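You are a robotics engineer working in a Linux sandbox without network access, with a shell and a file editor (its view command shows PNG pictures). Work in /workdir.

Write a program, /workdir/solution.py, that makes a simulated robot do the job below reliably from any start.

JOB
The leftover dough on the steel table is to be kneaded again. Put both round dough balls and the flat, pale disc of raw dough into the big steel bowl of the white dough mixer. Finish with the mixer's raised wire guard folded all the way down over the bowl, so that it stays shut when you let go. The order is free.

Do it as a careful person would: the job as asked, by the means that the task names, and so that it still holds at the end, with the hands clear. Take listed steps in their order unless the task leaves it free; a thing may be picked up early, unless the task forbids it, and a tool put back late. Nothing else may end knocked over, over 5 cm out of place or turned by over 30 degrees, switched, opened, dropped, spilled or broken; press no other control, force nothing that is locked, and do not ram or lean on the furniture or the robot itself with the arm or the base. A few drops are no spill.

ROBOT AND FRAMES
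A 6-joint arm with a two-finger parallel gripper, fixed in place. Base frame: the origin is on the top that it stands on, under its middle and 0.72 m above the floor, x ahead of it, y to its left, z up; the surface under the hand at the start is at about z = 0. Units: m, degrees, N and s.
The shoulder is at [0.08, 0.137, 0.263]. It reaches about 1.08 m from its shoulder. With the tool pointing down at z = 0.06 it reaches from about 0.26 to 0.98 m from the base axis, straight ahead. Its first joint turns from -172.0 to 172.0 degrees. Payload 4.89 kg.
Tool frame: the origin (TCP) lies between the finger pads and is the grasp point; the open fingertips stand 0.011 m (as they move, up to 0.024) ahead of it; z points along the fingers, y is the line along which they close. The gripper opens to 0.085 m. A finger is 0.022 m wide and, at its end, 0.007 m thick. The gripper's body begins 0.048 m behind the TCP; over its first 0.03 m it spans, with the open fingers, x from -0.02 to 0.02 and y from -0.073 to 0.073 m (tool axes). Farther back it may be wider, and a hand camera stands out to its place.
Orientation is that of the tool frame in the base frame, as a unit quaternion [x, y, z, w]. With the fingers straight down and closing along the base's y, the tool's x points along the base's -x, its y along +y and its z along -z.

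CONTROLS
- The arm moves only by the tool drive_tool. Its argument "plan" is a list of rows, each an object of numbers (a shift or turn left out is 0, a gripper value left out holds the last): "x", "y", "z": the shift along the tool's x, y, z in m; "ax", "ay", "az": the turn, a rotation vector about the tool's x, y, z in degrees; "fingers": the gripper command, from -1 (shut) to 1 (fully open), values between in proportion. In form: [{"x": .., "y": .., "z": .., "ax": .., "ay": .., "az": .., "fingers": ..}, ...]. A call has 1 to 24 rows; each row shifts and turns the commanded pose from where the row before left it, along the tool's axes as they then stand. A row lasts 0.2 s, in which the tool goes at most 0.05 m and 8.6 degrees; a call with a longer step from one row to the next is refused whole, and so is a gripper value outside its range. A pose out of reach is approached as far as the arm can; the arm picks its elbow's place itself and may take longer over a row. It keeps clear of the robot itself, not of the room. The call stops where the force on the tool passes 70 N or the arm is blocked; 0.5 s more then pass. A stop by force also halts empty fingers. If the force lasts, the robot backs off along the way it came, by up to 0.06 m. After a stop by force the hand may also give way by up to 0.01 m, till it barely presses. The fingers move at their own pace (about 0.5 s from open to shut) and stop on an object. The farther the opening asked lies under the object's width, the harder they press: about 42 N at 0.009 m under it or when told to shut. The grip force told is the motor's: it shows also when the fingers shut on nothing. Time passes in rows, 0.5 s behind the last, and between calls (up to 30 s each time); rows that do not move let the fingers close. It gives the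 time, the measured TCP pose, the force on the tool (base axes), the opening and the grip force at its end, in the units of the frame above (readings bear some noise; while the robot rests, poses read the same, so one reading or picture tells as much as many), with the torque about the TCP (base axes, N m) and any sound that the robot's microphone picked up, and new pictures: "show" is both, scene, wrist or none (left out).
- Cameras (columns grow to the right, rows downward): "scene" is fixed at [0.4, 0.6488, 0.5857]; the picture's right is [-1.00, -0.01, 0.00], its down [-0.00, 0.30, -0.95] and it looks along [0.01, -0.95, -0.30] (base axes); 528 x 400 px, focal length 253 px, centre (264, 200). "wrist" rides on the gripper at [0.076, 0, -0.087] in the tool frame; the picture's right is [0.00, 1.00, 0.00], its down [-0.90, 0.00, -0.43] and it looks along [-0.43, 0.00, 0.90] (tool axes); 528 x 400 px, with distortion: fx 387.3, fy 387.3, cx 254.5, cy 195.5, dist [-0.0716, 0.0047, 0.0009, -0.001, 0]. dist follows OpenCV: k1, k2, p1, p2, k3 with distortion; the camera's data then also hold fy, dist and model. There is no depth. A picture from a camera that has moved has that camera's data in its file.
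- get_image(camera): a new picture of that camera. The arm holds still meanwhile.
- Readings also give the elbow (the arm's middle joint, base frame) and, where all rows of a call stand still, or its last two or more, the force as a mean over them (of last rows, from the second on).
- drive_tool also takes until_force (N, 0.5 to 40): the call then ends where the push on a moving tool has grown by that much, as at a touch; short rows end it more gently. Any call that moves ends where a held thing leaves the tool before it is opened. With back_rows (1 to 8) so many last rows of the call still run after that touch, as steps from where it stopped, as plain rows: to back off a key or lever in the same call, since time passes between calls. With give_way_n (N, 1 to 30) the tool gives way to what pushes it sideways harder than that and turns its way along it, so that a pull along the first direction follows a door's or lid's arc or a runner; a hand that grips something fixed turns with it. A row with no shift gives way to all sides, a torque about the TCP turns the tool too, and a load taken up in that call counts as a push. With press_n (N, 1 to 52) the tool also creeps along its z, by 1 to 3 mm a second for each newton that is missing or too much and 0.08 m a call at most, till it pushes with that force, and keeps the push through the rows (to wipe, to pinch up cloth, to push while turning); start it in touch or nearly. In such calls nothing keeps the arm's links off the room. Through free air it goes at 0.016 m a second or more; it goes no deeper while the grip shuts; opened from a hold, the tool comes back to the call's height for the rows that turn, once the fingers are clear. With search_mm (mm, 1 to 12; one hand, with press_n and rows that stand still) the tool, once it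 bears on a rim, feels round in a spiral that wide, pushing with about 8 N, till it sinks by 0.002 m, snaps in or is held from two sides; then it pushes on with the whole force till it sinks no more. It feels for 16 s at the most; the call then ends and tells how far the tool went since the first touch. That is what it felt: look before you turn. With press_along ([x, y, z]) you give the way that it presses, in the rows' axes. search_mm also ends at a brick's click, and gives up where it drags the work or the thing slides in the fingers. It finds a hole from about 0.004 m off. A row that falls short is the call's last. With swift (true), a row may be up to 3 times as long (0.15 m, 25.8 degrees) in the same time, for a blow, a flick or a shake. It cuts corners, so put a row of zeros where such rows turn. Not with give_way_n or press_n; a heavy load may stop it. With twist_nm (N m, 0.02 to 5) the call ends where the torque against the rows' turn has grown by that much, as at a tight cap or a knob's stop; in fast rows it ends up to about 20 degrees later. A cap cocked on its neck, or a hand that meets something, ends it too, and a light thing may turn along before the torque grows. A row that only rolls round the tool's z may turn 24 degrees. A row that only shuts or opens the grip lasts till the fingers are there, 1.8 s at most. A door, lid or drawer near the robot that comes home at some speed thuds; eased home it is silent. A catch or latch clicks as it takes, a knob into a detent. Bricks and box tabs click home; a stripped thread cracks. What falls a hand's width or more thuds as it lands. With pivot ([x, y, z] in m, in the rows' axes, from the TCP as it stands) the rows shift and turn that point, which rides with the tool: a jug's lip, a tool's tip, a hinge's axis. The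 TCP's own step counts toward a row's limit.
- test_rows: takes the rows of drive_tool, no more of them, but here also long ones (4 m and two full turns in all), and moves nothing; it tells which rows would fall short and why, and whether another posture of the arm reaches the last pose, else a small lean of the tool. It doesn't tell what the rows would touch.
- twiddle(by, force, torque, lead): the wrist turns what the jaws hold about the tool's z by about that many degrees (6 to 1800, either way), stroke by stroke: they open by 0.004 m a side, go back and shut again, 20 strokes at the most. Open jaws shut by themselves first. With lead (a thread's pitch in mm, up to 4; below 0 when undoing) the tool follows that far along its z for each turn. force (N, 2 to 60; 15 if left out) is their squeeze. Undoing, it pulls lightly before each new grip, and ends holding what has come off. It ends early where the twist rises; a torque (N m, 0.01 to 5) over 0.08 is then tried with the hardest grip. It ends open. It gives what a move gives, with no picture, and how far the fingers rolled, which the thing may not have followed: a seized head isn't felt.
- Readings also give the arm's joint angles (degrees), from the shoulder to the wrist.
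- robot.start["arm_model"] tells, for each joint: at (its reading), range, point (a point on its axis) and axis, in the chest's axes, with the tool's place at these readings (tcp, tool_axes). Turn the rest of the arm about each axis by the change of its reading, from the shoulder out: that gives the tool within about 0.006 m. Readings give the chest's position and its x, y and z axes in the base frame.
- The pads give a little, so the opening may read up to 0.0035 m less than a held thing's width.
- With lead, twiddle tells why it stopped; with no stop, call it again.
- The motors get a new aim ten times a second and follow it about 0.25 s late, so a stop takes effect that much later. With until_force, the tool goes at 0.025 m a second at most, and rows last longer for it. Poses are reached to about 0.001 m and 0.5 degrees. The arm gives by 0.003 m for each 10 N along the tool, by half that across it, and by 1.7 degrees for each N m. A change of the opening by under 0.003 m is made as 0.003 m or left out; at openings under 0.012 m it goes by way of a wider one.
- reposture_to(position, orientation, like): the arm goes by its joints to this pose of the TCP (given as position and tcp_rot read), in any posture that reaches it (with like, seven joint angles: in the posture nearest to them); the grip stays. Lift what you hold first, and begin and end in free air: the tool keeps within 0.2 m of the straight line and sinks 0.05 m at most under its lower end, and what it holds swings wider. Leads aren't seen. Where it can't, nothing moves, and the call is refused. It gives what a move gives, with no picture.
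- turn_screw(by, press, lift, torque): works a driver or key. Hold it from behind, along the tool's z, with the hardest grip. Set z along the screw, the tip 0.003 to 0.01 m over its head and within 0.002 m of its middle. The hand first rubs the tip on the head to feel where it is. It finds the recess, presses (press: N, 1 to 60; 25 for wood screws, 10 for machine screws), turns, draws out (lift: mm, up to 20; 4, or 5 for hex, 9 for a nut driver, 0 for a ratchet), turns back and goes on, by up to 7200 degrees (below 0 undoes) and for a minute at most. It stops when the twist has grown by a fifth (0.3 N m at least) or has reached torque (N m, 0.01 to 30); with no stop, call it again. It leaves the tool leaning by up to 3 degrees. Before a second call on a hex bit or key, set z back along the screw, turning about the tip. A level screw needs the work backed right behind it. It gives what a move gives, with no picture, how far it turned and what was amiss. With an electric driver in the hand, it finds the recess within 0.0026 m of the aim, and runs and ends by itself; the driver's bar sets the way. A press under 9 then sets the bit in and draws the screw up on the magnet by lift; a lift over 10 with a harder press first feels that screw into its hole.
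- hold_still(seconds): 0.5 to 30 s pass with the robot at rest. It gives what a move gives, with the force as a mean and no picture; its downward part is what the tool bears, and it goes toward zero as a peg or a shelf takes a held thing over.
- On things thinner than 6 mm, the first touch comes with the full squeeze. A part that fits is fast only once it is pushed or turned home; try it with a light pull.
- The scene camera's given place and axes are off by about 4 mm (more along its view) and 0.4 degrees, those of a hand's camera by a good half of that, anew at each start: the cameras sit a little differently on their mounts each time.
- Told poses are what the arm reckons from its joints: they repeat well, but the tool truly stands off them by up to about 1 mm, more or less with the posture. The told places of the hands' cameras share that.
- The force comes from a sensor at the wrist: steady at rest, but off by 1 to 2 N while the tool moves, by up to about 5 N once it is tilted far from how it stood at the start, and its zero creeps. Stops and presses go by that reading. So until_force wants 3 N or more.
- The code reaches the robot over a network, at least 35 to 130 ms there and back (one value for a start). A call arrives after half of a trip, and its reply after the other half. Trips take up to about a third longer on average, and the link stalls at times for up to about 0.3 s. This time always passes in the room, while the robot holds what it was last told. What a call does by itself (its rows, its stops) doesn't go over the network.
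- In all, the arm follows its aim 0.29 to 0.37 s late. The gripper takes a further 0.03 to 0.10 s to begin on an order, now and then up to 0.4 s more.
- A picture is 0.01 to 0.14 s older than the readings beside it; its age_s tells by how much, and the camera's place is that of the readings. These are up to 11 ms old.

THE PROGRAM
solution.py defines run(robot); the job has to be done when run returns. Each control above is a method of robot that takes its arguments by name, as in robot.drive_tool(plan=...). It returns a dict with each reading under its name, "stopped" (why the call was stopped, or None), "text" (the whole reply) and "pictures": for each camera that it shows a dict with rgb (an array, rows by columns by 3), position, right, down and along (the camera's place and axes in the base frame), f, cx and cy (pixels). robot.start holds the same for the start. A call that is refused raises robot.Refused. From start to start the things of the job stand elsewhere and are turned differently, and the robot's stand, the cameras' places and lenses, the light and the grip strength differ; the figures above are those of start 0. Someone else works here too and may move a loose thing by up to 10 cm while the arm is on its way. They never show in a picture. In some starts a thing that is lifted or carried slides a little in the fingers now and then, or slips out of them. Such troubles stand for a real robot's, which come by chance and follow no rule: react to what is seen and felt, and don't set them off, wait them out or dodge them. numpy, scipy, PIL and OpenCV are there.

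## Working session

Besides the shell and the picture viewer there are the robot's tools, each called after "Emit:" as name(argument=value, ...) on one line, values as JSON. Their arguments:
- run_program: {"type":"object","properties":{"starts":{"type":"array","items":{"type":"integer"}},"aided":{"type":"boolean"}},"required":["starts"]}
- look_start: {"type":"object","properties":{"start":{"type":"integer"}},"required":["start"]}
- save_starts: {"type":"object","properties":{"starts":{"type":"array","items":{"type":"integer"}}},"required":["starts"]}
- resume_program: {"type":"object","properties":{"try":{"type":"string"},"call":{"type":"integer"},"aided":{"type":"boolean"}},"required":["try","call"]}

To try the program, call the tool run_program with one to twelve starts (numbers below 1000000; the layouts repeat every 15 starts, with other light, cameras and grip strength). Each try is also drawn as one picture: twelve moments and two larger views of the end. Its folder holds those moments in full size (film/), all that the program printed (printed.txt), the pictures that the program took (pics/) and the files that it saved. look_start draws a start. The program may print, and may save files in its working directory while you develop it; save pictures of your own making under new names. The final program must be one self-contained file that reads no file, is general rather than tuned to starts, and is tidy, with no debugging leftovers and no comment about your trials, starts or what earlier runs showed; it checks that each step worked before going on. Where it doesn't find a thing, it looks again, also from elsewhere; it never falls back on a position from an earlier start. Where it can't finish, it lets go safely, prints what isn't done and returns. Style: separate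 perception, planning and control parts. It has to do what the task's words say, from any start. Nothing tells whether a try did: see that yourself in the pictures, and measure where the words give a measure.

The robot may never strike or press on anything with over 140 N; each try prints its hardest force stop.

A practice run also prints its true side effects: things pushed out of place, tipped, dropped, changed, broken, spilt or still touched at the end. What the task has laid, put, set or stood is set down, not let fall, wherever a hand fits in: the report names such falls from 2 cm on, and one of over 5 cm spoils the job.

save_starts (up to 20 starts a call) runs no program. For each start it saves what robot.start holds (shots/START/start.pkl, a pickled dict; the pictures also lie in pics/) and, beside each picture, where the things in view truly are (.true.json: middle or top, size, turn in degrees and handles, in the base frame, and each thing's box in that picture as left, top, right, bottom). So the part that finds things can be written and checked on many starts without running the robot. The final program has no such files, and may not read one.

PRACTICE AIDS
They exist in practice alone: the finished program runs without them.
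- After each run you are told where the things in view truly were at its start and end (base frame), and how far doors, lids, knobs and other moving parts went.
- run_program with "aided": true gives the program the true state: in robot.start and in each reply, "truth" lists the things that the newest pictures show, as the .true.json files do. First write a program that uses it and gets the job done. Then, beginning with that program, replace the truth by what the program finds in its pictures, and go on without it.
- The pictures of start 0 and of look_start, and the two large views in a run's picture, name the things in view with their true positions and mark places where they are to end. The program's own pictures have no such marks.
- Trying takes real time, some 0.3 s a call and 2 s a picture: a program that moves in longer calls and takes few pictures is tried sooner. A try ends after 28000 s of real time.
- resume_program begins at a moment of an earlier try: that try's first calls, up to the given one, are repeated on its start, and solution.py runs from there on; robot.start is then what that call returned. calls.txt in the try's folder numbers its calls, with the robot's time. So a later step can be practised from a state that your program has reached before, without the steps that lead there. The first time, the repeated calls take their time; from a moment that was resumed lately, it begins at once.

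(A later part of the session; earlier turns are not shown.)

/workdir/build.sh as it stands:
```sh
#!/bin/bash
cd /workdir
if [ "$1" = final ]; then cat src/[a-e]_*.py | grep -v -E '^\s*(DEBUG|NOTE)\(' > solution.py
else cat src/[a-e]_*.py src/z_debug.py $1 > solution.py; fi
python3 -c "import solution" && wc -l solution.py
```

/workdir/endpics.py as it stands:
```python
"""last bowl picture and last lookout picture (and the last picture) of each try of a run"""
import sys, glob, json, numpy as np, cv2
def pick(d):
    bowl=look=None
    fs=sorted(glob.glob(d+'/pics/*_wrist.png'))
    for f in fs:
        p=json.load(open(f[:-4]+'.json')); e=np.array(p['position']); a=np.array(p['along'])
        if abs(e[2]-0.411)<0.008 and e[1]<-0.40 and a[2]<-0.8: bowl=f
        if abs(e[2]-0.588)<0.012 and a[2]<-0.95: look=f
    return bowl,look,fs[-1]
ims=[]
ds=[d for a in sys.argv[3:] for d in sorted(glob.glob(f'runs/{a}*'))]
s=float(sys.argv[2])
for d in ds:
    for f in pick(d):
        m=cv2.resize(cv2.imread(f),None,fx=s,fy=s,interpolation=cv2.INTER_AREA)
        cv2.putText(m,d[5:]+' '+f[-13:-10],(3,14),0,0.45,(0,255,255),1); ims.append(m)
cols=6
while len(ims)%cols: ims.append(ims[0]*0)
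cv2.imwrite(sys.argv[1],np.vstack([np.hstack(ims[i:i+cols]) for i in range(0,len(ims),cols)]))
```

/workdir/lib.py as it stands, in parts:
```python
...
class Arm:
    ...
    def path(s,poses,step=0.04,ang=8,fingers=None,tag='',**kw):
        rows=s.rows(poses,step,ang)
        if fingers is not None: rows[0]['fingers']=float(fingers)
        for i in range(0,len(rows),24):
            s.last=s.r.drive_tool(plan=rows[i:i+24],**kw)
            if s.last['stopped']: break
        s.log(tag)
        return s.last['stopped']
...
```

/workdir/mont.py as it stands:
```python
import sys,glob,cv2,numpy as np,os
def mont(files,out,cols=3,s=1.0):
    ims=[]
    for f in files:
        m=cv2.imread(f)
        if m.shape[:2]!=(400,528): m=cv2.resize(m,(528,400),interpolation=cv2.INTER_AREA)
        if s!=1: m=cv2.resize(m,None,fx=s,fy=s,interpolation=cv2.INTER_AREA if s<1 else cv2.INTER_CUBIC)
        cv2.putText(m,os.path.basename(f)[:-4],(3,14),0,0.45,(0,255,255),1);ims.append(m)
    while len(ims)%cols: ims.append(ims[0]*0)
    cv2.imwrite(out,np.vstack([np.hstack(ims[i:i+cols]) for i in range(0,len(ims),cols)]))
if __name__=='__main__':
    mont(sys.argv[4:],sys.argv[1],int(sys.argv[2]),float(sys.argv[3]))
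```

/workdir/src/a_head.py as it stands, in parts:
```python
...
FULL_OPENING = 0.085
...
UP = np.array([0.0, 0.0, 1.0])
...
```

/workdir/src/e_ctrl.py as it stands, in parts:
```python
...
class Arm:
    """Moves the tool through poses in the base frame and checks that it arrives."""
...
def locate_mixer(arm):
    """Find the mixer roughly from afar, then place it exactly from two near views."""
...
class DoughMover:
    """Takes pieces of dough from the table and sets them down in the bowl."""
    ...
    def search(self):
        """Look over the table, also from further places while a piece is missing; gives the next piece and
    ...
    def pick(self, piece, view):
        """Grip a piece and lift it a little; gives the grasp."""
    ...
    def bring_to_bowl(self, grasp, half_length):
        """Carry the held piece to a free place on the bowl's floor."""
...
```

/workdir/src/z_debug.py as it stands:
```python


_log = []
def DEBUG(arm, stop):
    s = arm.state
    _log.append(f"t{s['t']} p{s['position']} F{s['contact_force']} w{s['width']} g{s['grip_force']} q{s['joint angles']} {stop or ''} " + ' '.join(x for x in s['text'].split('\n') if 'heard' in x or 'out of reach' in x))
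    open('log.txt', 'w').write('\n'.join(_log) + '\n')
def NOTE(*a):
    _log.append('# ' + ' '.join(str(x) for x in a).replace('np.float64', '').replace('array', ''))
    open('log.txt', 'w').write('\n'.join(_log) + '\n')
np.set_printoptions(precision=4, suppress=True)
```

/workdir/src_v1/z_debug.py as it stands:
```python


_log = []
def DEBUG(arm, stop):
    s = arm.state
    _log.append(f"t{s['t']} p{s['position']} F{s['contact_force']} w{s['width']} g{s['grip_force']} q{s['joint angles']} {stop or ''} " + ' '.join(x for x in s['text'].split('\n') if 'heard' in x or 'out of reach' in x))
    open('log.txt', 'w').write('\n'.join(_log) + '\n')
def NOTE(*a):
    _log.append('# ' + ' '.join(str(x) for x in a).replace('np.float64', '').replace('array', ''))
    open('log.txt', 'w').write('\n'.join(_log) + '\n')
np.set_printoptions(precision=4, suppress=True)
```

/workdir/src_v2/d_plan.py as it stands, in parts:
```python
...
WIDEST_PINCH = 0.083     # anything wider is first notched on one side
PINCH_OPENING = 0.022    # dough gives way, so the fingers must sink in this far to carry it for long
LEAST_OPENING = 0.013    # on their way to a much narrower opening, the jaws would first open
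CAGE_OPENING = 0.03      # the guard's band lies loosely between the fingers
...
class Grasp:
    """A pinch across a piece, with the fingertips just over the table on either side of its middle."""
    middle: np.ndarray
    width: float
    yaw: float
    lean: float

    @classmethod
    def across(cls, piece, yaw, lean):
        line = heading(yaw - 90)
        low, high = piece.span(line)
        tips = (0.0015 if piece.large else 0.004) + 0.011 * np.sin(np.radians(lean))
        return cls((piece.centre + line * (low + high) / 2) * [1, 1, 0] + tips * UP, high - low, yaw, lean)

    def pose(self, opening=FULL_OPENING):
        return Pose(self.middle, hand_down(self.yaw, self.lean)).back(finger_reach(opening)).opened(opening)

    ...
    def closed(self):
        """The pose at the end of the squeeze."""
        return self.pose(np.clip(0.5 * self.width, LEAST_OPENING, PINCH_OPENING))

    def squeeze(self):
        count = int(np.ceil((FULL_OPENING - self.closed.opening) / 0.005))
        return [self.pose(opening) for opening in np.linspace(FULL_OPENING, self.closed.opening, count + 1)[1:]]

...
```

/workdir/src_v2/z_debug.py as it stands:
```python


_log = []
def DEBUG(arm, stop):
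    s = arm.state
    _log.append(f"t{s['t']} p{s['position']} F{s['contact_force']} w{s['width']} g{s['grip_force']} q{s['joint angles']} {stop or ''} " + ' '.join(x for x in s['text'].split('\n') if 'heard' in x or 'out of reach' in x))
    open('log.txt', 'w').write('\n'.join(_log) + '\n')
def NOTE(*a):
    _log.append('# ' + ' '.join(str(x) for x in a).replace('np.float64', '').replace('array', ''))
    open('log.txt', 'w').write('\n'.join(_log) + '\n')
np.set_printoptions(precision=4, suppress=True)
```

```bash
cd /workdir && cp solution.py final_v1.py && python3 endpics.py v/a.png 0.55 031_; ls runs/031_start1009; diff <(cut -d' ' -f4- runs/031_start1009/calls.txt) <(cut -d' ' -f4- runs/031_start1008/calls.txt); sed -n 18,85p runs/031_start1009/calls.txt | tr '\n' ';' | sed 's/ s drive_tool/ D/g; s/ s get_image/ I/g; s/ s test_rows/ T/g'; echo; echo;  sed -n 18,110p runs/031_start1016/calls.txt | tr '\n' ';' | sed 's/ s drive_tool/ D/g; s/ s get_image/ I/g; s/ s test_rows/ T/g'
```

```text
calls.txt
film
film.png
pics
printed.txt
solution.py
35a36
> drive_tool
18 19.3 I;19 22.1 D;20 23.3 D;21 24.6 D;22 25.8 D;23 25.9 I;24 27.2 D;25 30.4 D;26 30.4 I;27 35.5 D;28 37.0 D;29 37.2 T;30 40.8 D;31 44.6 D;32 45.7 D;33 47.1 D;34 49.4 D;35 51.8 D;36 51.8 I;37 51.9 T;38 54.1 D;39 54.1 I;40 54.3 T;41 56.1 D;42 56.1 I;43 56.3 T;44 58.5 D;45 58.5 I;46 59.7 D;47 62.8 D;48 62.9 I;49 67.3 D;50 68.8 D;51 69.0 T;52 72.1 D;53 75.1 D;54 77.2 D;55 78.6 D;56 80.2 D;57 81.9 D;58 83.3 D;59 83.3 I;60 83.4 T;61 85.5 D;62 85.6 I;63 85.8 T;64 87.8 D;65 87.8 I;66 88.0 T;67 90.7 D;68 90.8 I;69 92.0 D;70 95.1 D;71 95.2 I;72 100.5 D;73 102.0 D;74 102.2 T;75 106.2 D;76 108.9 D;77 111.1 D;78 112.4 D;79 114.0 D;80 115.7 D;81 117.3 D;82 117.3 I;83 117.4 T;84 119.6 D;85 119.6 I;

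18 19.9 I;19 22.1 D;20 23.2 D;21 24.5 D;22 25.7 D;23 25.8 I;24 27.1 D;25 30.2 D;26 30.3 I;27 36.1 D;28 37.6 D;29 37.9 T;30 40.4 D;31 41.6 D;32 42.9 D;33 43.8 D;34 45.4 D;35 45.5 I;36 45.7 T;37 47.9 D;38 48.0 I;39 48.3 T;40 50.0 D;41 50.1 I;42 50.4 T;43 52.5 D;44 52.6 I;45 53.8 D;46 57.1 D;47 57.2 I;48 63.2 D;49 64.7 D;50 65.0 T;51 68.1 D;52 71.0 D;53 73.2 D;54 74.7 D;55 76.2 D;56 77.9 D;57 80.3 D;58 80.4 I;59 80.5 T;60 82.6 D;61 82.7 I;62 82.9 T;63 84.7 D;64 84.8 I;65 85.0 T;66 87.3 D;67 87.4 I;68 88.6 D;69 91.7 D;70 91.8 I;71 96.5 D;72 98.1 D;73 98.3 T;74 101.4 D;75 104.3 D;76 106.3 D;77 107.8 D;78 109.4 D;79 111.1 D;80 112.4 D;81 112.5 I;82 112.6 T;83 114.8 D;84 114.9 I;85 115.2 T;86 117.2 D;87 117.2 I;88 117.5 T;89 119.8 D;90 119.9 I;91 121.1 D;92 124.5 D;93 124.5 I;94 130.4 D;95 131.9 D;96 132.1 T;97 136.1 D;98 138.8 D;99 140.7 D;100 142.5 D;101 144.0 D;102 145.7 D;103 147.3 D;104 147.4 I;105 147.5 T;106 149.6 D;107 149.7 I;108 152.1 D;109 152.2 I;110 153.9 D;
```

View /workdir/v/a.png

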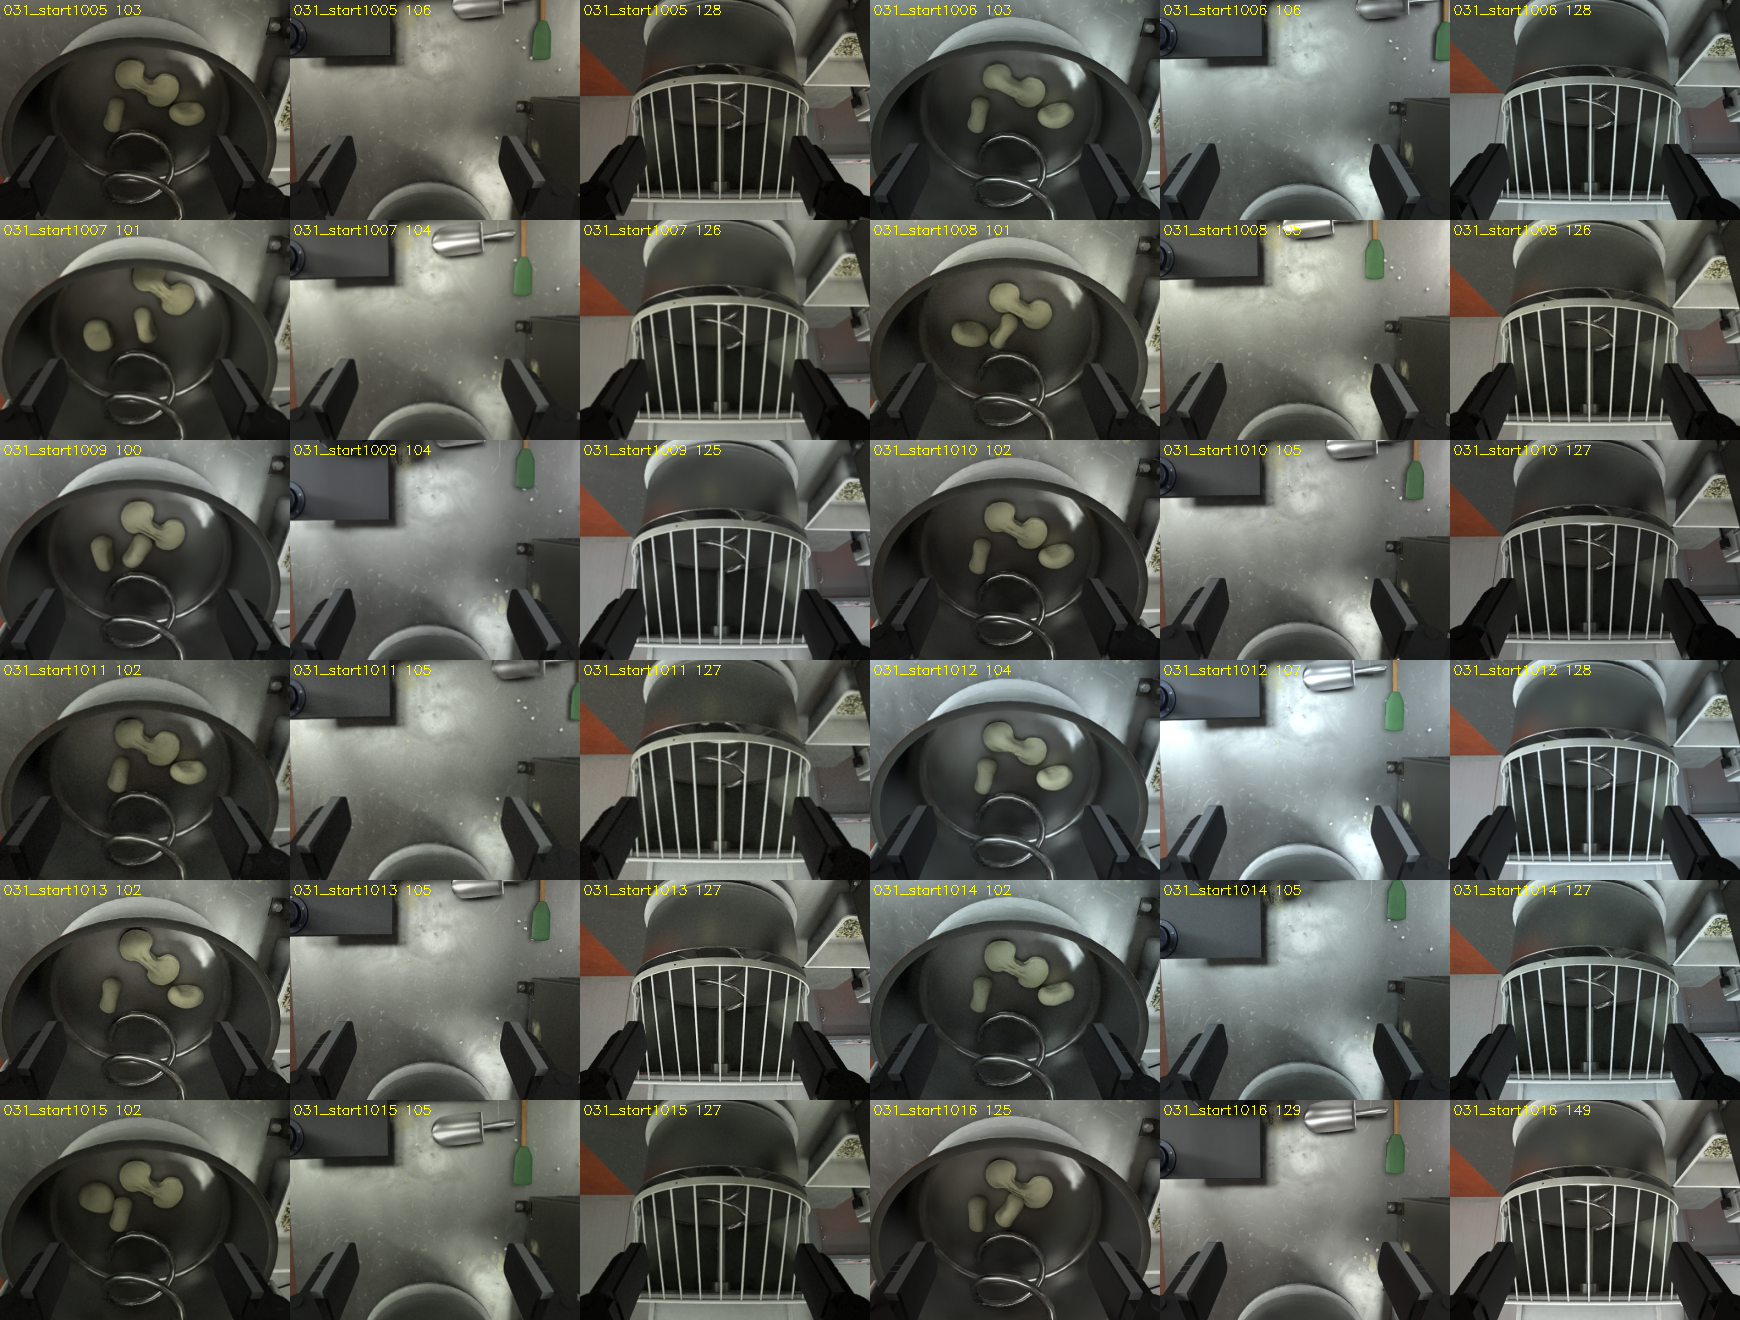

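```bash
cd /workdir && cat > solution.py <<'EOF'
def run(robot):
    print(robot.start["text"][:900])
    robot.get_image(camera="wrist"); robot.get_image(camera="scene")
EOF
```

```text
(no output)
```

Emit:
resume_program(try="031_start1009", call=31)

```text
start 1009: the program ran to its end; ended at 45 s after 2 calls; force stops 0; side effects: none; picture: runs/032_start1009/film.png
truly, at the start (base frame, m): masa ball middle [0.326, -0.352, 0.022]; masa ball middle [0.359, -0.192, 0.02]; raw arepa middle [0.17, -0.319, 0.007]; mixer guard middle [0.237, -0.702, 0.518], turned to 134.5 degrees (shut 0.0, open 134.0)
truly, at the end (base frame, m): masa ball middle [0.326, -0.352, 0.022]; mixer bowl top [0.24, -0.709, 0.036], turned -90.0 degrees; masa ball middle [0.359, -0.192, 0.02]; raw arepa middle [0.266, -0.627, 0.045]; mixer guard middle [0.237, -0.702, 0.518], turned to 134.5 degrees (shut 0.0, open 134.0); mixer bowl middle [0.24, -0.709, 0.083], turned to 0.0 degrees (shut 0.0, open 360.0); dough spiral middle [0.243, -0.799, 0.188], turned to 0.0 degrees (shut 0.0, open 360.0); head lock lever middle [0.496, -0.476, 0.227], turned to 0.0 degrees (shut 0.0, open 90.0); masa tub middle [0.629, -0.689, 0.043], turned -90.0 degrees
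truly, parts that move: mixer guard turns from 0 (shut) to 134 (open) degrees: 134.5 at the start, 134.5 to 134.5 on the way, 134.5 at the end; head lock lever turns from 0 (shut) to 90 (open) degrees: 0 at the start, 0 to 0 on the way, 0 at the end; mixer bowl turns from 0 (shut) to 360 (open) degrees: 0 at the start, 0 to 0 on the way, 0 at the end; dough spiral turns from 0 (shut) to 360 (open) degrees: 0 at the start, 0 to 0 on the way, 0 at the end; mixer bowl turns from 0 (shut) to 360 (open) degrees: 0 at the start, 0 to 0 on the way, 0 at the end
t: 44.6
position: [0.2645, -0.6288, 0.094]
tcp_rot: [0.263, 0.965, 0.0, 0.001]
contact_force: [-0.3, 0.6, 0.9]
ft_torque: [-0.11, -0.03, 0.02]
width: 0.0215
grip_force: 0.1
joint angles: [-83.7, 37.4, 0.0, 95.1, 132.5, 89.9, -53.2]
elbow: [0.0951, -0.256, 0.6011]
joints allow a turn about the tool's z of: [220.0, -120.0]
chest position: [-0.0002, 0.0, 0.2631]
chest axes: [[1.0, 0.0, 0.0], [0.0, 1.0, 0.0], [0.0, 0.0, 1.0]]
stopped in row 11: the held thing left the tool; the commanded pose is now the measured one
```

Emit:
resume_program(try="031_start1016", call=30)

```text
start 1016: the program ran to its end; ended at 41 s after 2 calls; force stops 0; side effects: none; picture: runs/033_start1016/film.png
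truly, at the start (base frame, m): masa ball middle [0.326, -0.352, 0.022]; mixer bowl top [0.24, -0.709, 0.036], turned -90.0 degrees; masa ball middle [0.359, -0.192, 0.02]; raw arepa middle [0.17, -0.32, 0.007]; mixer guard middle [0.236, -0.702, 0.518], turned to 134.5 degrees (shut 0.0, open 134.0)
truly, at the end (base frame, m): masa ball middle [0.326, -0.352, 0.022]; masa ball middle [0.359, -0.192, 0.02]; raw arepa middle [0.181, -0.354, 0.009]; mixer guard middle [0.236, -0.702, 0.518], turned to 134.5 degrees (shut 0.0, open 134.0); head lock lever middle [0.496, -0.476, 0.227], turned to 0.0 degrees (shut 0.0, open 90.0); mixer bowl middle [0.24, -0.709, 0.083], turned to 0.0 degrees (shut 0.0, open 360.0); dough spiral middle [0.243, -0.799, 0.188], turned to 0.0 degrees (shut 0.0, open 360.0); feed tray middle [0.631, -0.397, 0.383], turned -90.0 degrees; flour scoop middle [0.36, -0.052, 0.021], turned 7.0 degrees
truly, parts that move: mixer guard turns from 0 (shut) to 134 (open) degrees: 134.5 at the start, 134.5 to 134.5 on the way, 134.5 at the end; grinder stop button slides from 0 (shut) to 4 (open) mm: -0 at the start, -0 to -0 on the way, -0 at the end; grinder start button slides from 0 (shut) to 4 (open) mm: -0 at the start, -0 to -0 on the way, -0 at the end; head lock lever turns from 0 (shut) to 90 (open) degrees: 0 at the start, 0 to 0 on the way, 0 at the end; kitchen scale tare button slides from 0 (shut) to 2 (open) mm: -0 at the start, -0 to -0 on the way, -0 at the end; mixer bowl turns from 0 (shut) to 360 (open) degrees: 0 at the start, 0 to 0 on the way, 0 at the end; dough spiral turns from 0 (shut) to 360 (open) degrees: 0 at the start, 0 to 0 on the way, 0 at the end; mixer bowl turns from 0 (shut) to 360 (open) degrees: 0 at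 the start, 0 to 0 on the way, 0 at the end
t: 40.4
position: [0.1966, -0.3826, 0.2695]
tcp_rot: [0.511, 0.859, 0.0, -0.003]
contact_force: [0.2, 0.1, 0.3]
ft_torque: [-0.02, 0.02, -0.01]
width: 0.0215
grip_force: 0.0
joint angles: [-89.5, -9.2, 0.0, 125.0, 115.5, 90.2, -28.0]
elbow: [0.066, 0.068, 0.6829]
joints allow a turn about the tool's z of: [200.0, -140.0]
chest position: [0.0001, -0.0001, 0.263]
chest axes: [[1.0, 0.0, 0.0], [0.0, 1.0, 0.0], [0.0, 0.0, 1.0]]
stopped in row 10: the held thing left the tool; the commanded pose is now the measured one
```

```bash
cd /workdir && cp final_v1.py solution.py && ls runs | tail -3 && ls runs/03[23]*/pics | tail -20
```

```text
031_start1016
032_start1009
033_start1016
runs/032_start1009/pics:
040_wrist.json
040_wrist.png
041_scene.json
041_scene.png

runs/033_start1016/pics:
038_wrist.json
038_wrist.png
039_scene.json
039_scene.png
```

```bash
cd /workdir && cat summ.py; for r in 024 030; do python3 summ.py $r; done | cut -c1-260
```

```text
import sys, glob, re
for d in sorted(glob.glob(f'runs/{sys.argv[1]}_*')):
    L = open(d + '/log.txt').read().split('\n')
    out = []
    for i, l in enumerate(L):
        if l.startswith('# place'):
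            g = lambda x: re.search(r' g([\d.]+)', x).group(1) if re.search(r' g([\d.]+)', x) else '?'
            out.append('g' + '/'.join(g(x) for x in (L[i-2], L[i-1], L[i+1], L[i+2])))
        if l.startswith('# bowl'): out.append('b%.0f' % float(l.split()[-1]))
        if l.startswith('# press'): out.append('p%.4f' % float(l.split()[-1]))
        if l.startswith('# guard'): out.append('G%.1f/%.2f' % tuple(map(float, l.split()[-2:])))
        if 'left the tool' in l: out.append('SLIP@' + l.split()[0])
        if 'heard' in l: out.append('HEARD@' + l.split()[0] + l.split('heard')[1])
    print(d.split('_')[-1], ' '.join(out), '|', open(d + '/printed.txt').read().strip().replace('\n', '; ').replace('Done: the dough is in the bowl and the guard is shut.', 'OK'))
start102 g5.7/3.1/2.0/2.6 b61 g9.4/5.4/3.7/3.3 b87 g8.4/4.5/1.7/1.5 b126 p-0.0009 G0.6/0.68 | OK
start105 g4.8/2.9/2.4/2.3 b60 g9.6/6.0/3.1/3.4 b90 g8.8/5.1/3.8/3.1 b115 p-0.0002 G0.9/0.66 | OK
start106 g11.7/3.1/2.9/2.9 b61 g6.7/4.5/3.7/3.1 b89 g6.4/4.2/3.3/3.1 b124 p-0.0005 G0.6/0.65 | OK
start107 g5.6/3.4/2.4/2.5 b63 g9.6/5.0/3.3/3.9 b92 g8.2/4.7/3.5/2.8 b121 p0.0001 G1.5/0.66 | OK
start108 g5.0/3.6/2.1/2.1 b57 g15.3/4.5/3.1/3.1 b84 g5.6/4.5/0.0/0.0 SLIP@t103.7 b84 p0.0004 G-0.2/0.66 | ball: the piece slipped out of the fingers; Not done: a dough ball is not in the bowl
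start110 g6.4/4.3/2.7/2.5 b61 g8.4/5.5/3.3/3.7 b87 g6.7/4.0/2.9/2.9 b125 p0.0002 G0.6/0.67 | OK
start212 b0 g4.5/2.9/2.2/2.5 b54 g2.3/4.9/3.6/3.6 b79 g7.4/5.1/3.9/4.0 b113 p0.0009 G-0.1/0.66 | FAKE 3 looks, shift [0.04  0.038 0.   ]; Dough: the piece has moved; FAKE 2 looks, shift [-0.079 -0.048  0.   ]; FAKE 1 looks, shift [0.043 0.039 0.   ]; OK
start213 g5.6/2.9/2.9/2.3 b59 g7.4/4.9/3.8/2.9 b85 g7.6/4.8/3.1/3.5 b113 HEARD@t145.0: thud p-0.0002 G0.4/0.67 | FAKE 1 looks, shift [-0.023 -0.066  0.   ]; FAKE 1 looks, shift [0.024 0.036 0.   ]; FAKE 1 looks, shift [ 0.017 -0.026  0.   ]; OK
start214 g4.5/2.4/2.2/2.6 b65 b64 g7.1/4.3/3.6/3.5 b115 g7.1/4.6/1.9/5.3 b150 p-0.0001 G0.4/0.67 | FAKE 1 looks, shift [ 0.062 -0.028  0.   ]; FAKE 3 looks, shift [0.028 0.035 0.   ]; Dough: the piece has moved; FAKE 2 looks, shift [-0.027 -0.018  0.   ]; OK
start215 g5.3/2.6/2.8/1.8 b63 b63 g7.5/5.0/2.9/2.7 b90 g6.6/3.6/3.0/3.5 b128 p0.0003 G0.6/0.65 | FAKE 2 looks, shift [-0.083 -0.048  0.   ]; FAKE 3 looks, shift [0.043 0.012 0.   ]; Dough: the piece has moved; FAKE 1 looks, shift [-0.035  0.033  0.   ]; OK
start216 b0 g4.7/2.8/1.6/6.4 b56 b56 g7.7/5.3/1.7/3.0 b84 g7.5/5.1/1.3/5.4 SLIP@t143.7 b128 p-0.0001 G0.4/0.67 | FAKE 3 looks, shift [-0.073  0.02   0.   ]; Dough: the piece has moved; FAKE 3 looks, shift [-0.02  -0.022  0.   ]; Dough: the piece has moved; FAK
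```

```bash
cd /workdir && A=runs/031_start1009/pics; B=runs/031_start1016/pics; C=runs/031_start1014/pics; ls $A | grep png | head -12 | tr '\n' ' '; ls $B | grep png | head -14| tr '\n' ' '; ls $C | grep png | head -12| tr '\n' ' '; python3 - <<'EOF'
import glob,sys
sys.path.insert(0,'.')
from mont import mont
fs=[]
for s in (1009,1016,1014):
    g=sorted(glob.glob(f'runs/031_start{s}/pics/*_wrist.png'))
    fs+=g[6:9]+[{1009:'runs/032_start1009/pics/040_wrist.png',1016:g[11],1014:g[9]}[s]]
mont(fs,'v/a.png',4,0.8)
EOF
```

```text
000_scene.png 000_wrist.png 003_wrist.png 007_wrist.png 011_wrist.png 014_wrist.png 017_wrist.png 021_wrist.png 027_wrist.png 031_wrist.png 044_wrist.png 048_wrist.png 000_scene.png 000_wrist.png 003_wrist.png 007_wrist.png 011_wrist.png 014_wrist.png 017_wrist.png 021_wrist.png 027_wrist.png 031_wrist.png 042_wrist.png 046_wrist.png 049_wrist.png 052_wrist.png 000_scene.png 000_wrist.png 005_wrist.png 008_wrist.png 012_wrist.png 015_wrist.png 018_wrist.png 022_wrist.png 028_wrist.png 032_wrist.png 047_wrist.png 050_wrist.png 
```

View /workdir/v/a.png

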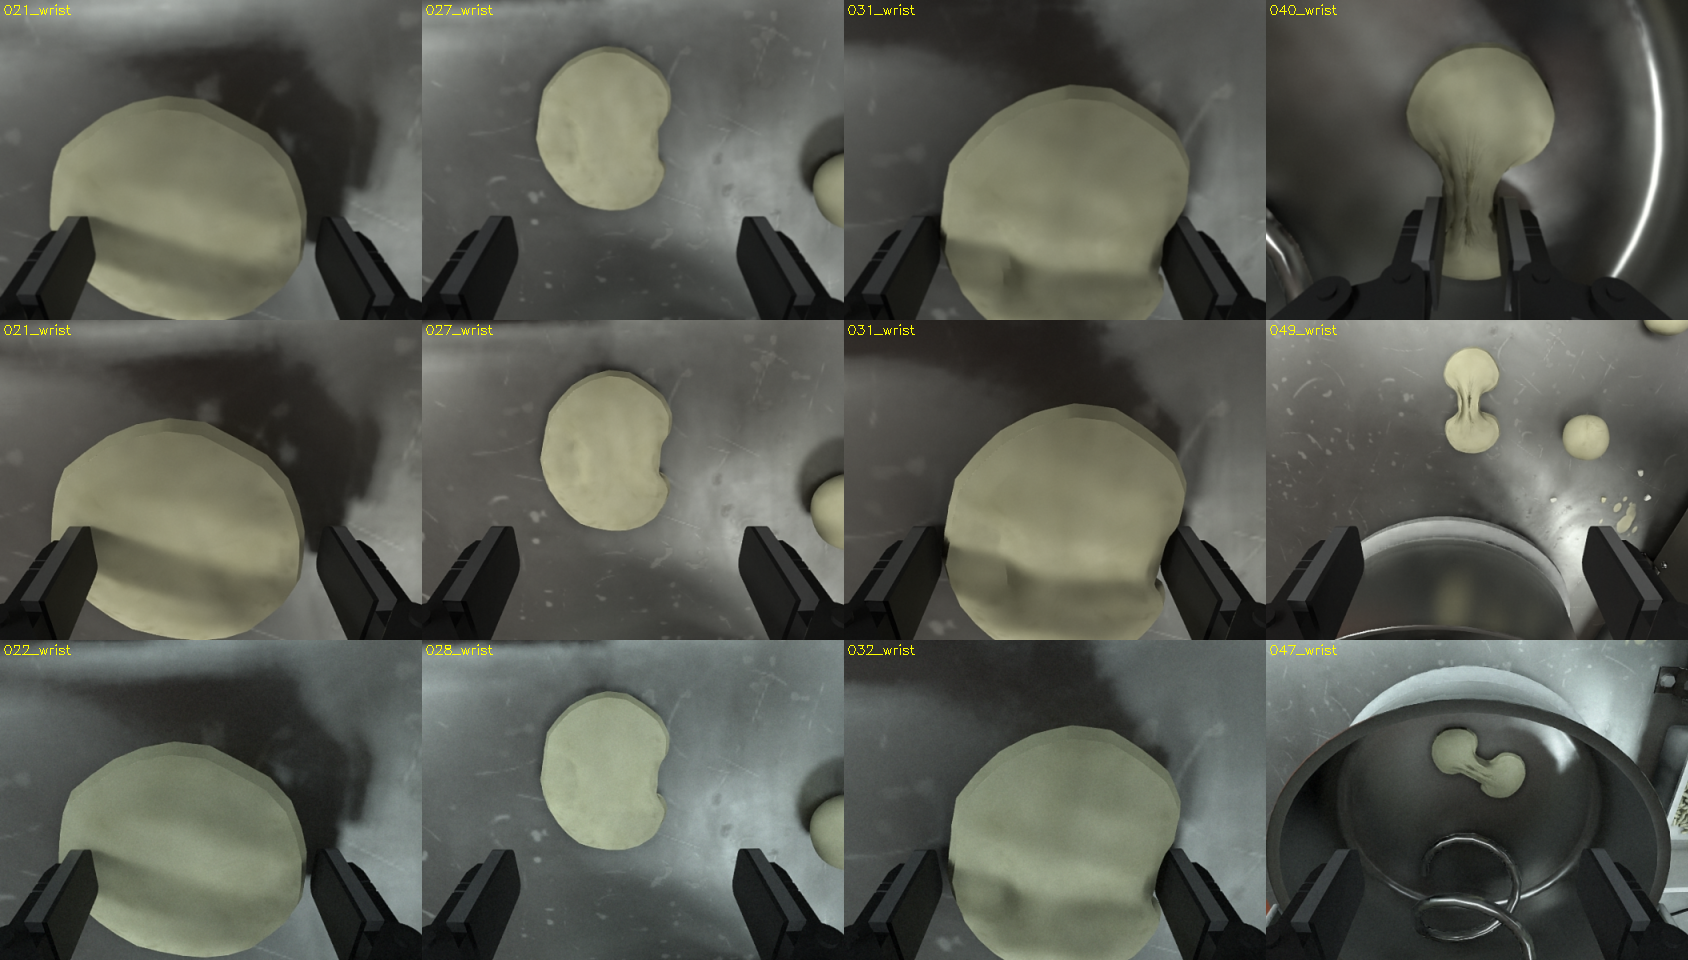

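```bash
cd /workdir && cat > h_disc.py <<'EOF'


# ---- test harness: only the first piece
def run(robot):
    arm = Arm(robot)
    mixer = locate_mixer(arm)
    mover = DoughMover(arm, mixer)
    piece, view = mover.search()
    try:
        mover.bring_to_bowl(mover.pick(piece, view), 0.028)
        print("placed")
    except Trouble as t:
        print(t, arm.state["t"], arm.state["position"])
    print(" ".join(f"{l.split()[0]}:{l.split(' w')[1].split(' q')[0]}" for l in _log if l[0] == "t" and " w0.0" in l and float(l.split(' w')[1].split()[0]) < 0.03))
EOF
./build.sh h_disc.py
```

```text
958 solution.py
```

Emit:
run_program(starts=[1009,1016], aided=true)

```text
start 1009: the program ran to its end; ended at 52 s after 36 calls; force stops 0; side effects: none; picture: runs/034_start1009/film.png
truly, at the start (base frame, m): masa ball middle [0.326, -0.352, 0.022]; masa ball middle [0.359, -0.192, 0.02]; raw arepa middle [0.17, -0.319, 0.007]; mixer guard middle [0.237, -0.702, 0.518], turned to 134.5 degrees (shut 0.0, open 134.0)
truly, at the end (base frame, m): masa ball middle [0.326, -0.352, 0.022]; mixer bowl top [0.24, -0.709, 0.036], turned -90.0 degrees; masa ball middle [0.359, -0.192, 0.02]; raw arepa middle [0.266, -0.622, 0.045]; mixer guard middle [0.237, -0.702, 0.518], turned to 134.5 degrees (shut 0.0, open 134.0); dough spiral middle [0.243, -0.799, 0.188], turned to 0.0 degrees (shut 0.0, open 360.0); mixer bowl middle [0.24, -0.709, 0.083], turned to 0.0 degrees (shut 0.0, open 360.0); head lock lever middle [0.496, -0.476, 0.227], turned to 0.0 degrees (shut 0.0, open 90.0); grinder pusher middle [0.631, -0.496, 0.481], turned -90.0 degrees; masa tub middle [0.629, -0.689, 0.043], turned -90.0 degrees; feed tray middle [0.631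, -0.397, 0.383], turned -90.0 degrees
truly, parts that move: mixer guard turns from 0 (shut) to 134 (open) degrees: 134.5 at the start, 134.5 to 134.5 on the way, 134.5 at the end; grinder stop button slides from 0 (shut) to 4 (open) mm: -0 at the start, -0 to -0 on the way, -0 at the end; grinder start button slides from 0 (shut) to 4 (open) mm: -0 at the start, -0 to -0 on the way, -0 at the end; head lock lever turns from 0 (shut) to 90 (open) degrees: 0 at the start, 0 to 0 on the way, 0 at the end; mixer bowl turns from 0 (shut) to 360 (open) degrees: 0 at the start, 0 to 0 on the way, 0 at the end; dough spiral turns from 0 (shut) to 360 (open) degrees: 0 at the start, 0 to 0 on the way, 0 at the end; mixer bowl turns from 0 (shut) to 360 (open) degrees: 0 at the start, 0 to 0 on the way, 0 at the end
placed
t35.2:0.0235 g4.2 t36.8:0.0227 g3.2 t40.5:0.0215 g1.7 t42.3:0.0168 g1.9 t45.3:0.0168 g2.3 t47.4:0.0205 g0.4

start 1016: the program ran to its end; ended at 50 s after 35 calls; force stops 0; side effects: none; picture: runs/034_start1016/film.png
truly, at the start (base frame, m): masa ball middle [0.326, -0.352, 0.022]; mixer bowl top [0.24, -0.709, 0.036], turned -90.0 degrees; masa ball middle [0.359, -0.192, 0.02]; raw arepa middle [0.17, -0.32, 0.007]; mixer guard middle [0.236, -0.702, 0.518], turned to 134.5 degrees (shut 0.0, open 134.0)
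truly, at the end (base frame, m): masa ball middle [0.326, -0.352, 0.022]; mixer bowl top [0.24, -0.709, 0.036], turned -90.0 degrees; masa ball middle [0.359, -0.192, 0.02]; raw arepa middle [0.254, -0.624, 0.045]; mixer guard middle [0.236, -0.702, 0.518], turned to 134.5 degrees (shut 0.0, open 134.0); dough spiral middle [0.243, -0.799, 0.188], turned to 0.0 degrees (shut 0.0, open 360.0); mixer bowl middle [0.24, -0.709, 0.083], turned to 0.0 degrees (shut 0.0, open 360.0); head lock lever middle [0.496, -0.476, 0.227], turned to 0.0 degrees (shut 0.0, open 90.0); grinder pusher middle [0.631, -0.496, 0.481], turned -90.0 degrees
truly, parts that move: mixer guard turns from 0 (shut) to 134 (open) degrees: 134.5 at the start, 134.5 to 134.5 on the way, 134.5 at the end; grinder stop button slides from 0 (shut) to 4 (open) mm: -0 at the start, -0 to -0 on the way, -0 at the end; grinder start button slides from 0 (shut) to 4 (open) mm: -0 at the start, -0 to -0 on the way, -0 at the end; head lock lever turns from 0 (shut) to 90 (open) degrees: 0 at the start, 0 to 0 on the way, 0 at the end; kitchen scale tare button slides from 0 (shut) to 2 (open) mm: -0 at the start, -0 to -0 on the way, -0 at the end; mixer bowl turns from 0 (shut) to 360 (open) degrees: 0 at the start, 0 to 0 on the way, 0 at the end; dough spiral turns from 0 (shut) to 360 (open) degrees: 0 at the start, 0 to 0 on the way, 0 at the end; mixer bowl turns from 0 (shut) to 360 (open) degrees: 0 at the start, 0 to 0 on the way, 0 at the end
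placed
t35.3:0.023 g4.4 t36.9:0.0226 g3.2 t40.6:0.0222 g2.9 t43.5:0.0222 g2.5 t45.5:0.0222 g2.3
```

```bash
cd /workdir && echo "PINCH_OPENING = 0.016" >> solution.py
```

```text
(no output)
```

Emit:
run_program(starts=[1009,1016], aided=true)

```text
start 1009: the program ran to its end; ended at 52 s after 35 calls; force stops 0; side effects: none; picture: runs/035_start1009/film.png
truly, at the start (base frame, m): masa ball middle [0.326, -0.352, 0.022]; masa ball middle [0.359, -0.192, 0.02]; raw arepa middle [0.17, -0.319, 0.007]; mixer guard middle [0.237, -0.702, 0.518], turned to 134.5 degrees (shut 0.0, open 134.0)
truly, at the end (base frame, m): masa ball middle [0.326, -0.352, 0.022]; mixer bowl top [0.24, -0.709, 0.036], turned -90.0 degrees; masa ball middle [0.359, -0.192, 0.02]; raw arepa middle [0.265, -0.621, 0.045]; mixer guard middle [0.237, -0.702, 0.518], turned to 134.5 degrees (shut 0.0, open 134.0); dough spiral middle [0.243, -0.799, 0.188], turned to 0.0 degrees (shut 0.0, open 360.0); mixer bowl middle [0.24, -0.709, 0.083], turned to 0.0 degrees (shut 0.0, open 360.0); head lock lever middle [0.496, -0.476, 0.227], turned to 0.0 degrees (shut 0.0, open 90.0); grinder pusher middle [0.631, -0.496, 0.481], turned -90.0 degrees; masa tub middle [0.629, -0.689, 0.043], turned -90.0 degrees; feed tray middle [0.631, -0.397, 0.383], turned -90.0 degrees
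truly, parts that move: mixer guard turns from 0 (shut) to 134 (open) degrees: 134.5 at the start, 134.5 to 134.5 on the way, 134.5 at the end; grinder stop button slides from 0 (shut) to 4 (open) mm: -0 at the start, -0 to -0 on the way, -0 at the end; grinder start button slides from 0 (shut) to 4 (open) mm: -0 at the start, -0 to -0 on the way, -0 at the end; head lock lever turns from 0 (shut) to 90 (open) degrees: 0 at the start, 0 to 0 on the way, 0 at the end; mixer bowl turns from 0 (shut) to 360 (open) degrees: 0 at the start, 0 to 0 on the way, 0 at the end; dough spiral turns from 0 (shut) to 360 (open) degrees: 0 at the start, 0 to 0 on the way, 0 at the end; mixer bowl turns from 0 (shut) to 360 (open) degrees: 0 at the start, 0 to 0 on the way, 0 at the end
placed
t35.6:0.018 g5.6 t37.1:0.0173 g4.0 t40.9:0.0168 g3.4 t44.5:0.0152 g3.3 t46.5:0.0155 g3.9

start 1016: the program ran to its end; ended at 50 s after 35 calls; force stops 0; side effects: none; picture: runs/035_start1016/film.png
truly, at the start (base frame, m): masa ball middle [0.326, -0.352, 0.022]; mixer bowl top [0.24, -0.709, 0.036], turned -90.0 degrees; masa ball middle [0.359, -0.192, 0.02]; raw arepa middle [0.17, -0.32, 0.007]; mixer guard middle [0.236, -0.702, 0.518], turned to 134.5 degrees (shut 0.0, open 134.0)
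truly, at the end (base frame, m): masa ball middle [0.326, -0.352, 0.022]; mixer bowl top [0.24, -0.709, 0.036], turned -90.0 degrees; masa ball middle [0.359, -0.192, 0.02]; raw arepa middle [0.254, -0.622, 0.045]; mixer guard middle [0.236, -0.702, 0.518], turned to 134.5 degrees (shut 0.0, open 134.0); dough spiral middle [0.243, -0.799, 0.188], turned to 0.0 degrees (shut 0.0, open 360.0); mixer bowl middle [0.24, -0.709, 0.083], turned to 0.0 degrees (shut 0.0, open 360.0); head lock lever middle [0.496, -0.476, 0.227], turned to 0.0 degrees (shut 0.0, open 90.0); grinder pusher middle [0.631, -0.496, 0.481], turned -90.0 degrees
truly, parts that move: mixer guard turns from 0 (shut) to 134 (open) degrees: 134.5 at the start, 134.5 to 134.5 on the way, 134.5 at the end; grinder stop button slides from 0 (shut) to 4 (open) mm: -0 at the start, -0 to -0 on the way, -0 at the end; grinder start button slides from 0 (shut) to 4 (open) mm: -0 at the start, -0 to -0 on the way, -0 at the end; head lock lever turns from 0 (shut) to 90 (open) degrees: 0 at the start, 0 to 0 on the way, 0 at the end; kitchen scale tare button slides from 0 (shut) to 2 (open) mm: -0 at the start, -0 to -0 on the way, -0 at the end; mixer bowl turns from 0 (shut) to 360 (open) degrees: 0 at the start, 0 to 0 on the way, 0 at the end; dough spiral turns from 0 (shut) to 360 (open) degrees: 0 at the start, 0 to 0 on the way, 0 at the end; mixer bowl turns from 0 (shut) to 360 (open) degrees: 0 at the start, 0 to 0 on the way, 0 at the end
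placed
t34.6:0.0175 g6.4 t36.8:0.0172 g4.6 t40.5:0.0168 g3.3 t43.5:0.0168 g3.6 t45.6:0.0168 g3.4
```

```bash
cd /workdir && cp final_v1.py solution.py
```

```text
(no output)
```

```bash
cd /workdir && python3 - <<'EOF'
p='src/d_plan.py'; s=open(p).read()
s=s.replace("""PINCH_OPENING = 0.022    # dough gives way, so the fingers must sink in this far to carry it for long
""","""BALL_PINCH = 0.022       # dough gives way, so the fingers must close this far to carry a ball for long
DISC_PINCH = 0.016       # the same for the disc, which only the fingertips hold
""")
s=s.replace("""    lean: float

    @classmethod""","""    lean: float
    pinch: float

    @classmethod""")
s=s.replace("""        return cls((piece.centre + line * (low + high) / 2) * [1, 1, 0] + tips * UP, high - low, yaw, lean)
""","""        pinch = np.clip((high - low) / 2, LEAST_OPENING, DISC_PINCH if piece.large else BALL_PINCH)
        return cls((piece.centre + line * (low + high) / 2) * [1, 1, 0] + tips * UP, high - low, yaw, lean, pinch)
""")
s=s.replace("return self.pose(np.clip(0.5 * self.width, LEAST_OPENING, PINCH_OPENING))","return self.pose(self.pinch)")
s=s.replace("""        count = int(np.ceil((FULL_OPENING - self.closed.opening) / 0.005))
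        return [self.pose(opening) for opening in np.linspace(FULL_OPENING, self.closed.opening, count + 1)[1:]]""","""        count = int(np.ceil((FULL_OPENING - self.pinch) / 0.005))
        return [self.pose(opening) for opening in np.linspace(FULL_OPENING, self.pinch, count + 1)[1:]]""")
open(p,'w').write(s)
EOF
grep -n PINCH src/*.py; ./build.sh
```

```text
src/d_plan.py:4:WIDEST_PINCH = 0.083     # anything wider is first notched on one side
src/d_plan.py:5:BALL_PINCH = 0.022       # dough gives way, so the fingers must close this far to carry a ball for long
src/d_plan.py:6:DISC_PINCH = 0.016       # the same for the disc, which only the fingertips hold
src/d_plan.py:104:        pinch = np.clip((high - low) / 2, LEAST_OPENING, DISC_PINCH if piece.large else BALL_PINCH)
src/e_ctrl.py:237:            if grasp.width > WIDEST_PINCH:
947 solution.py
```

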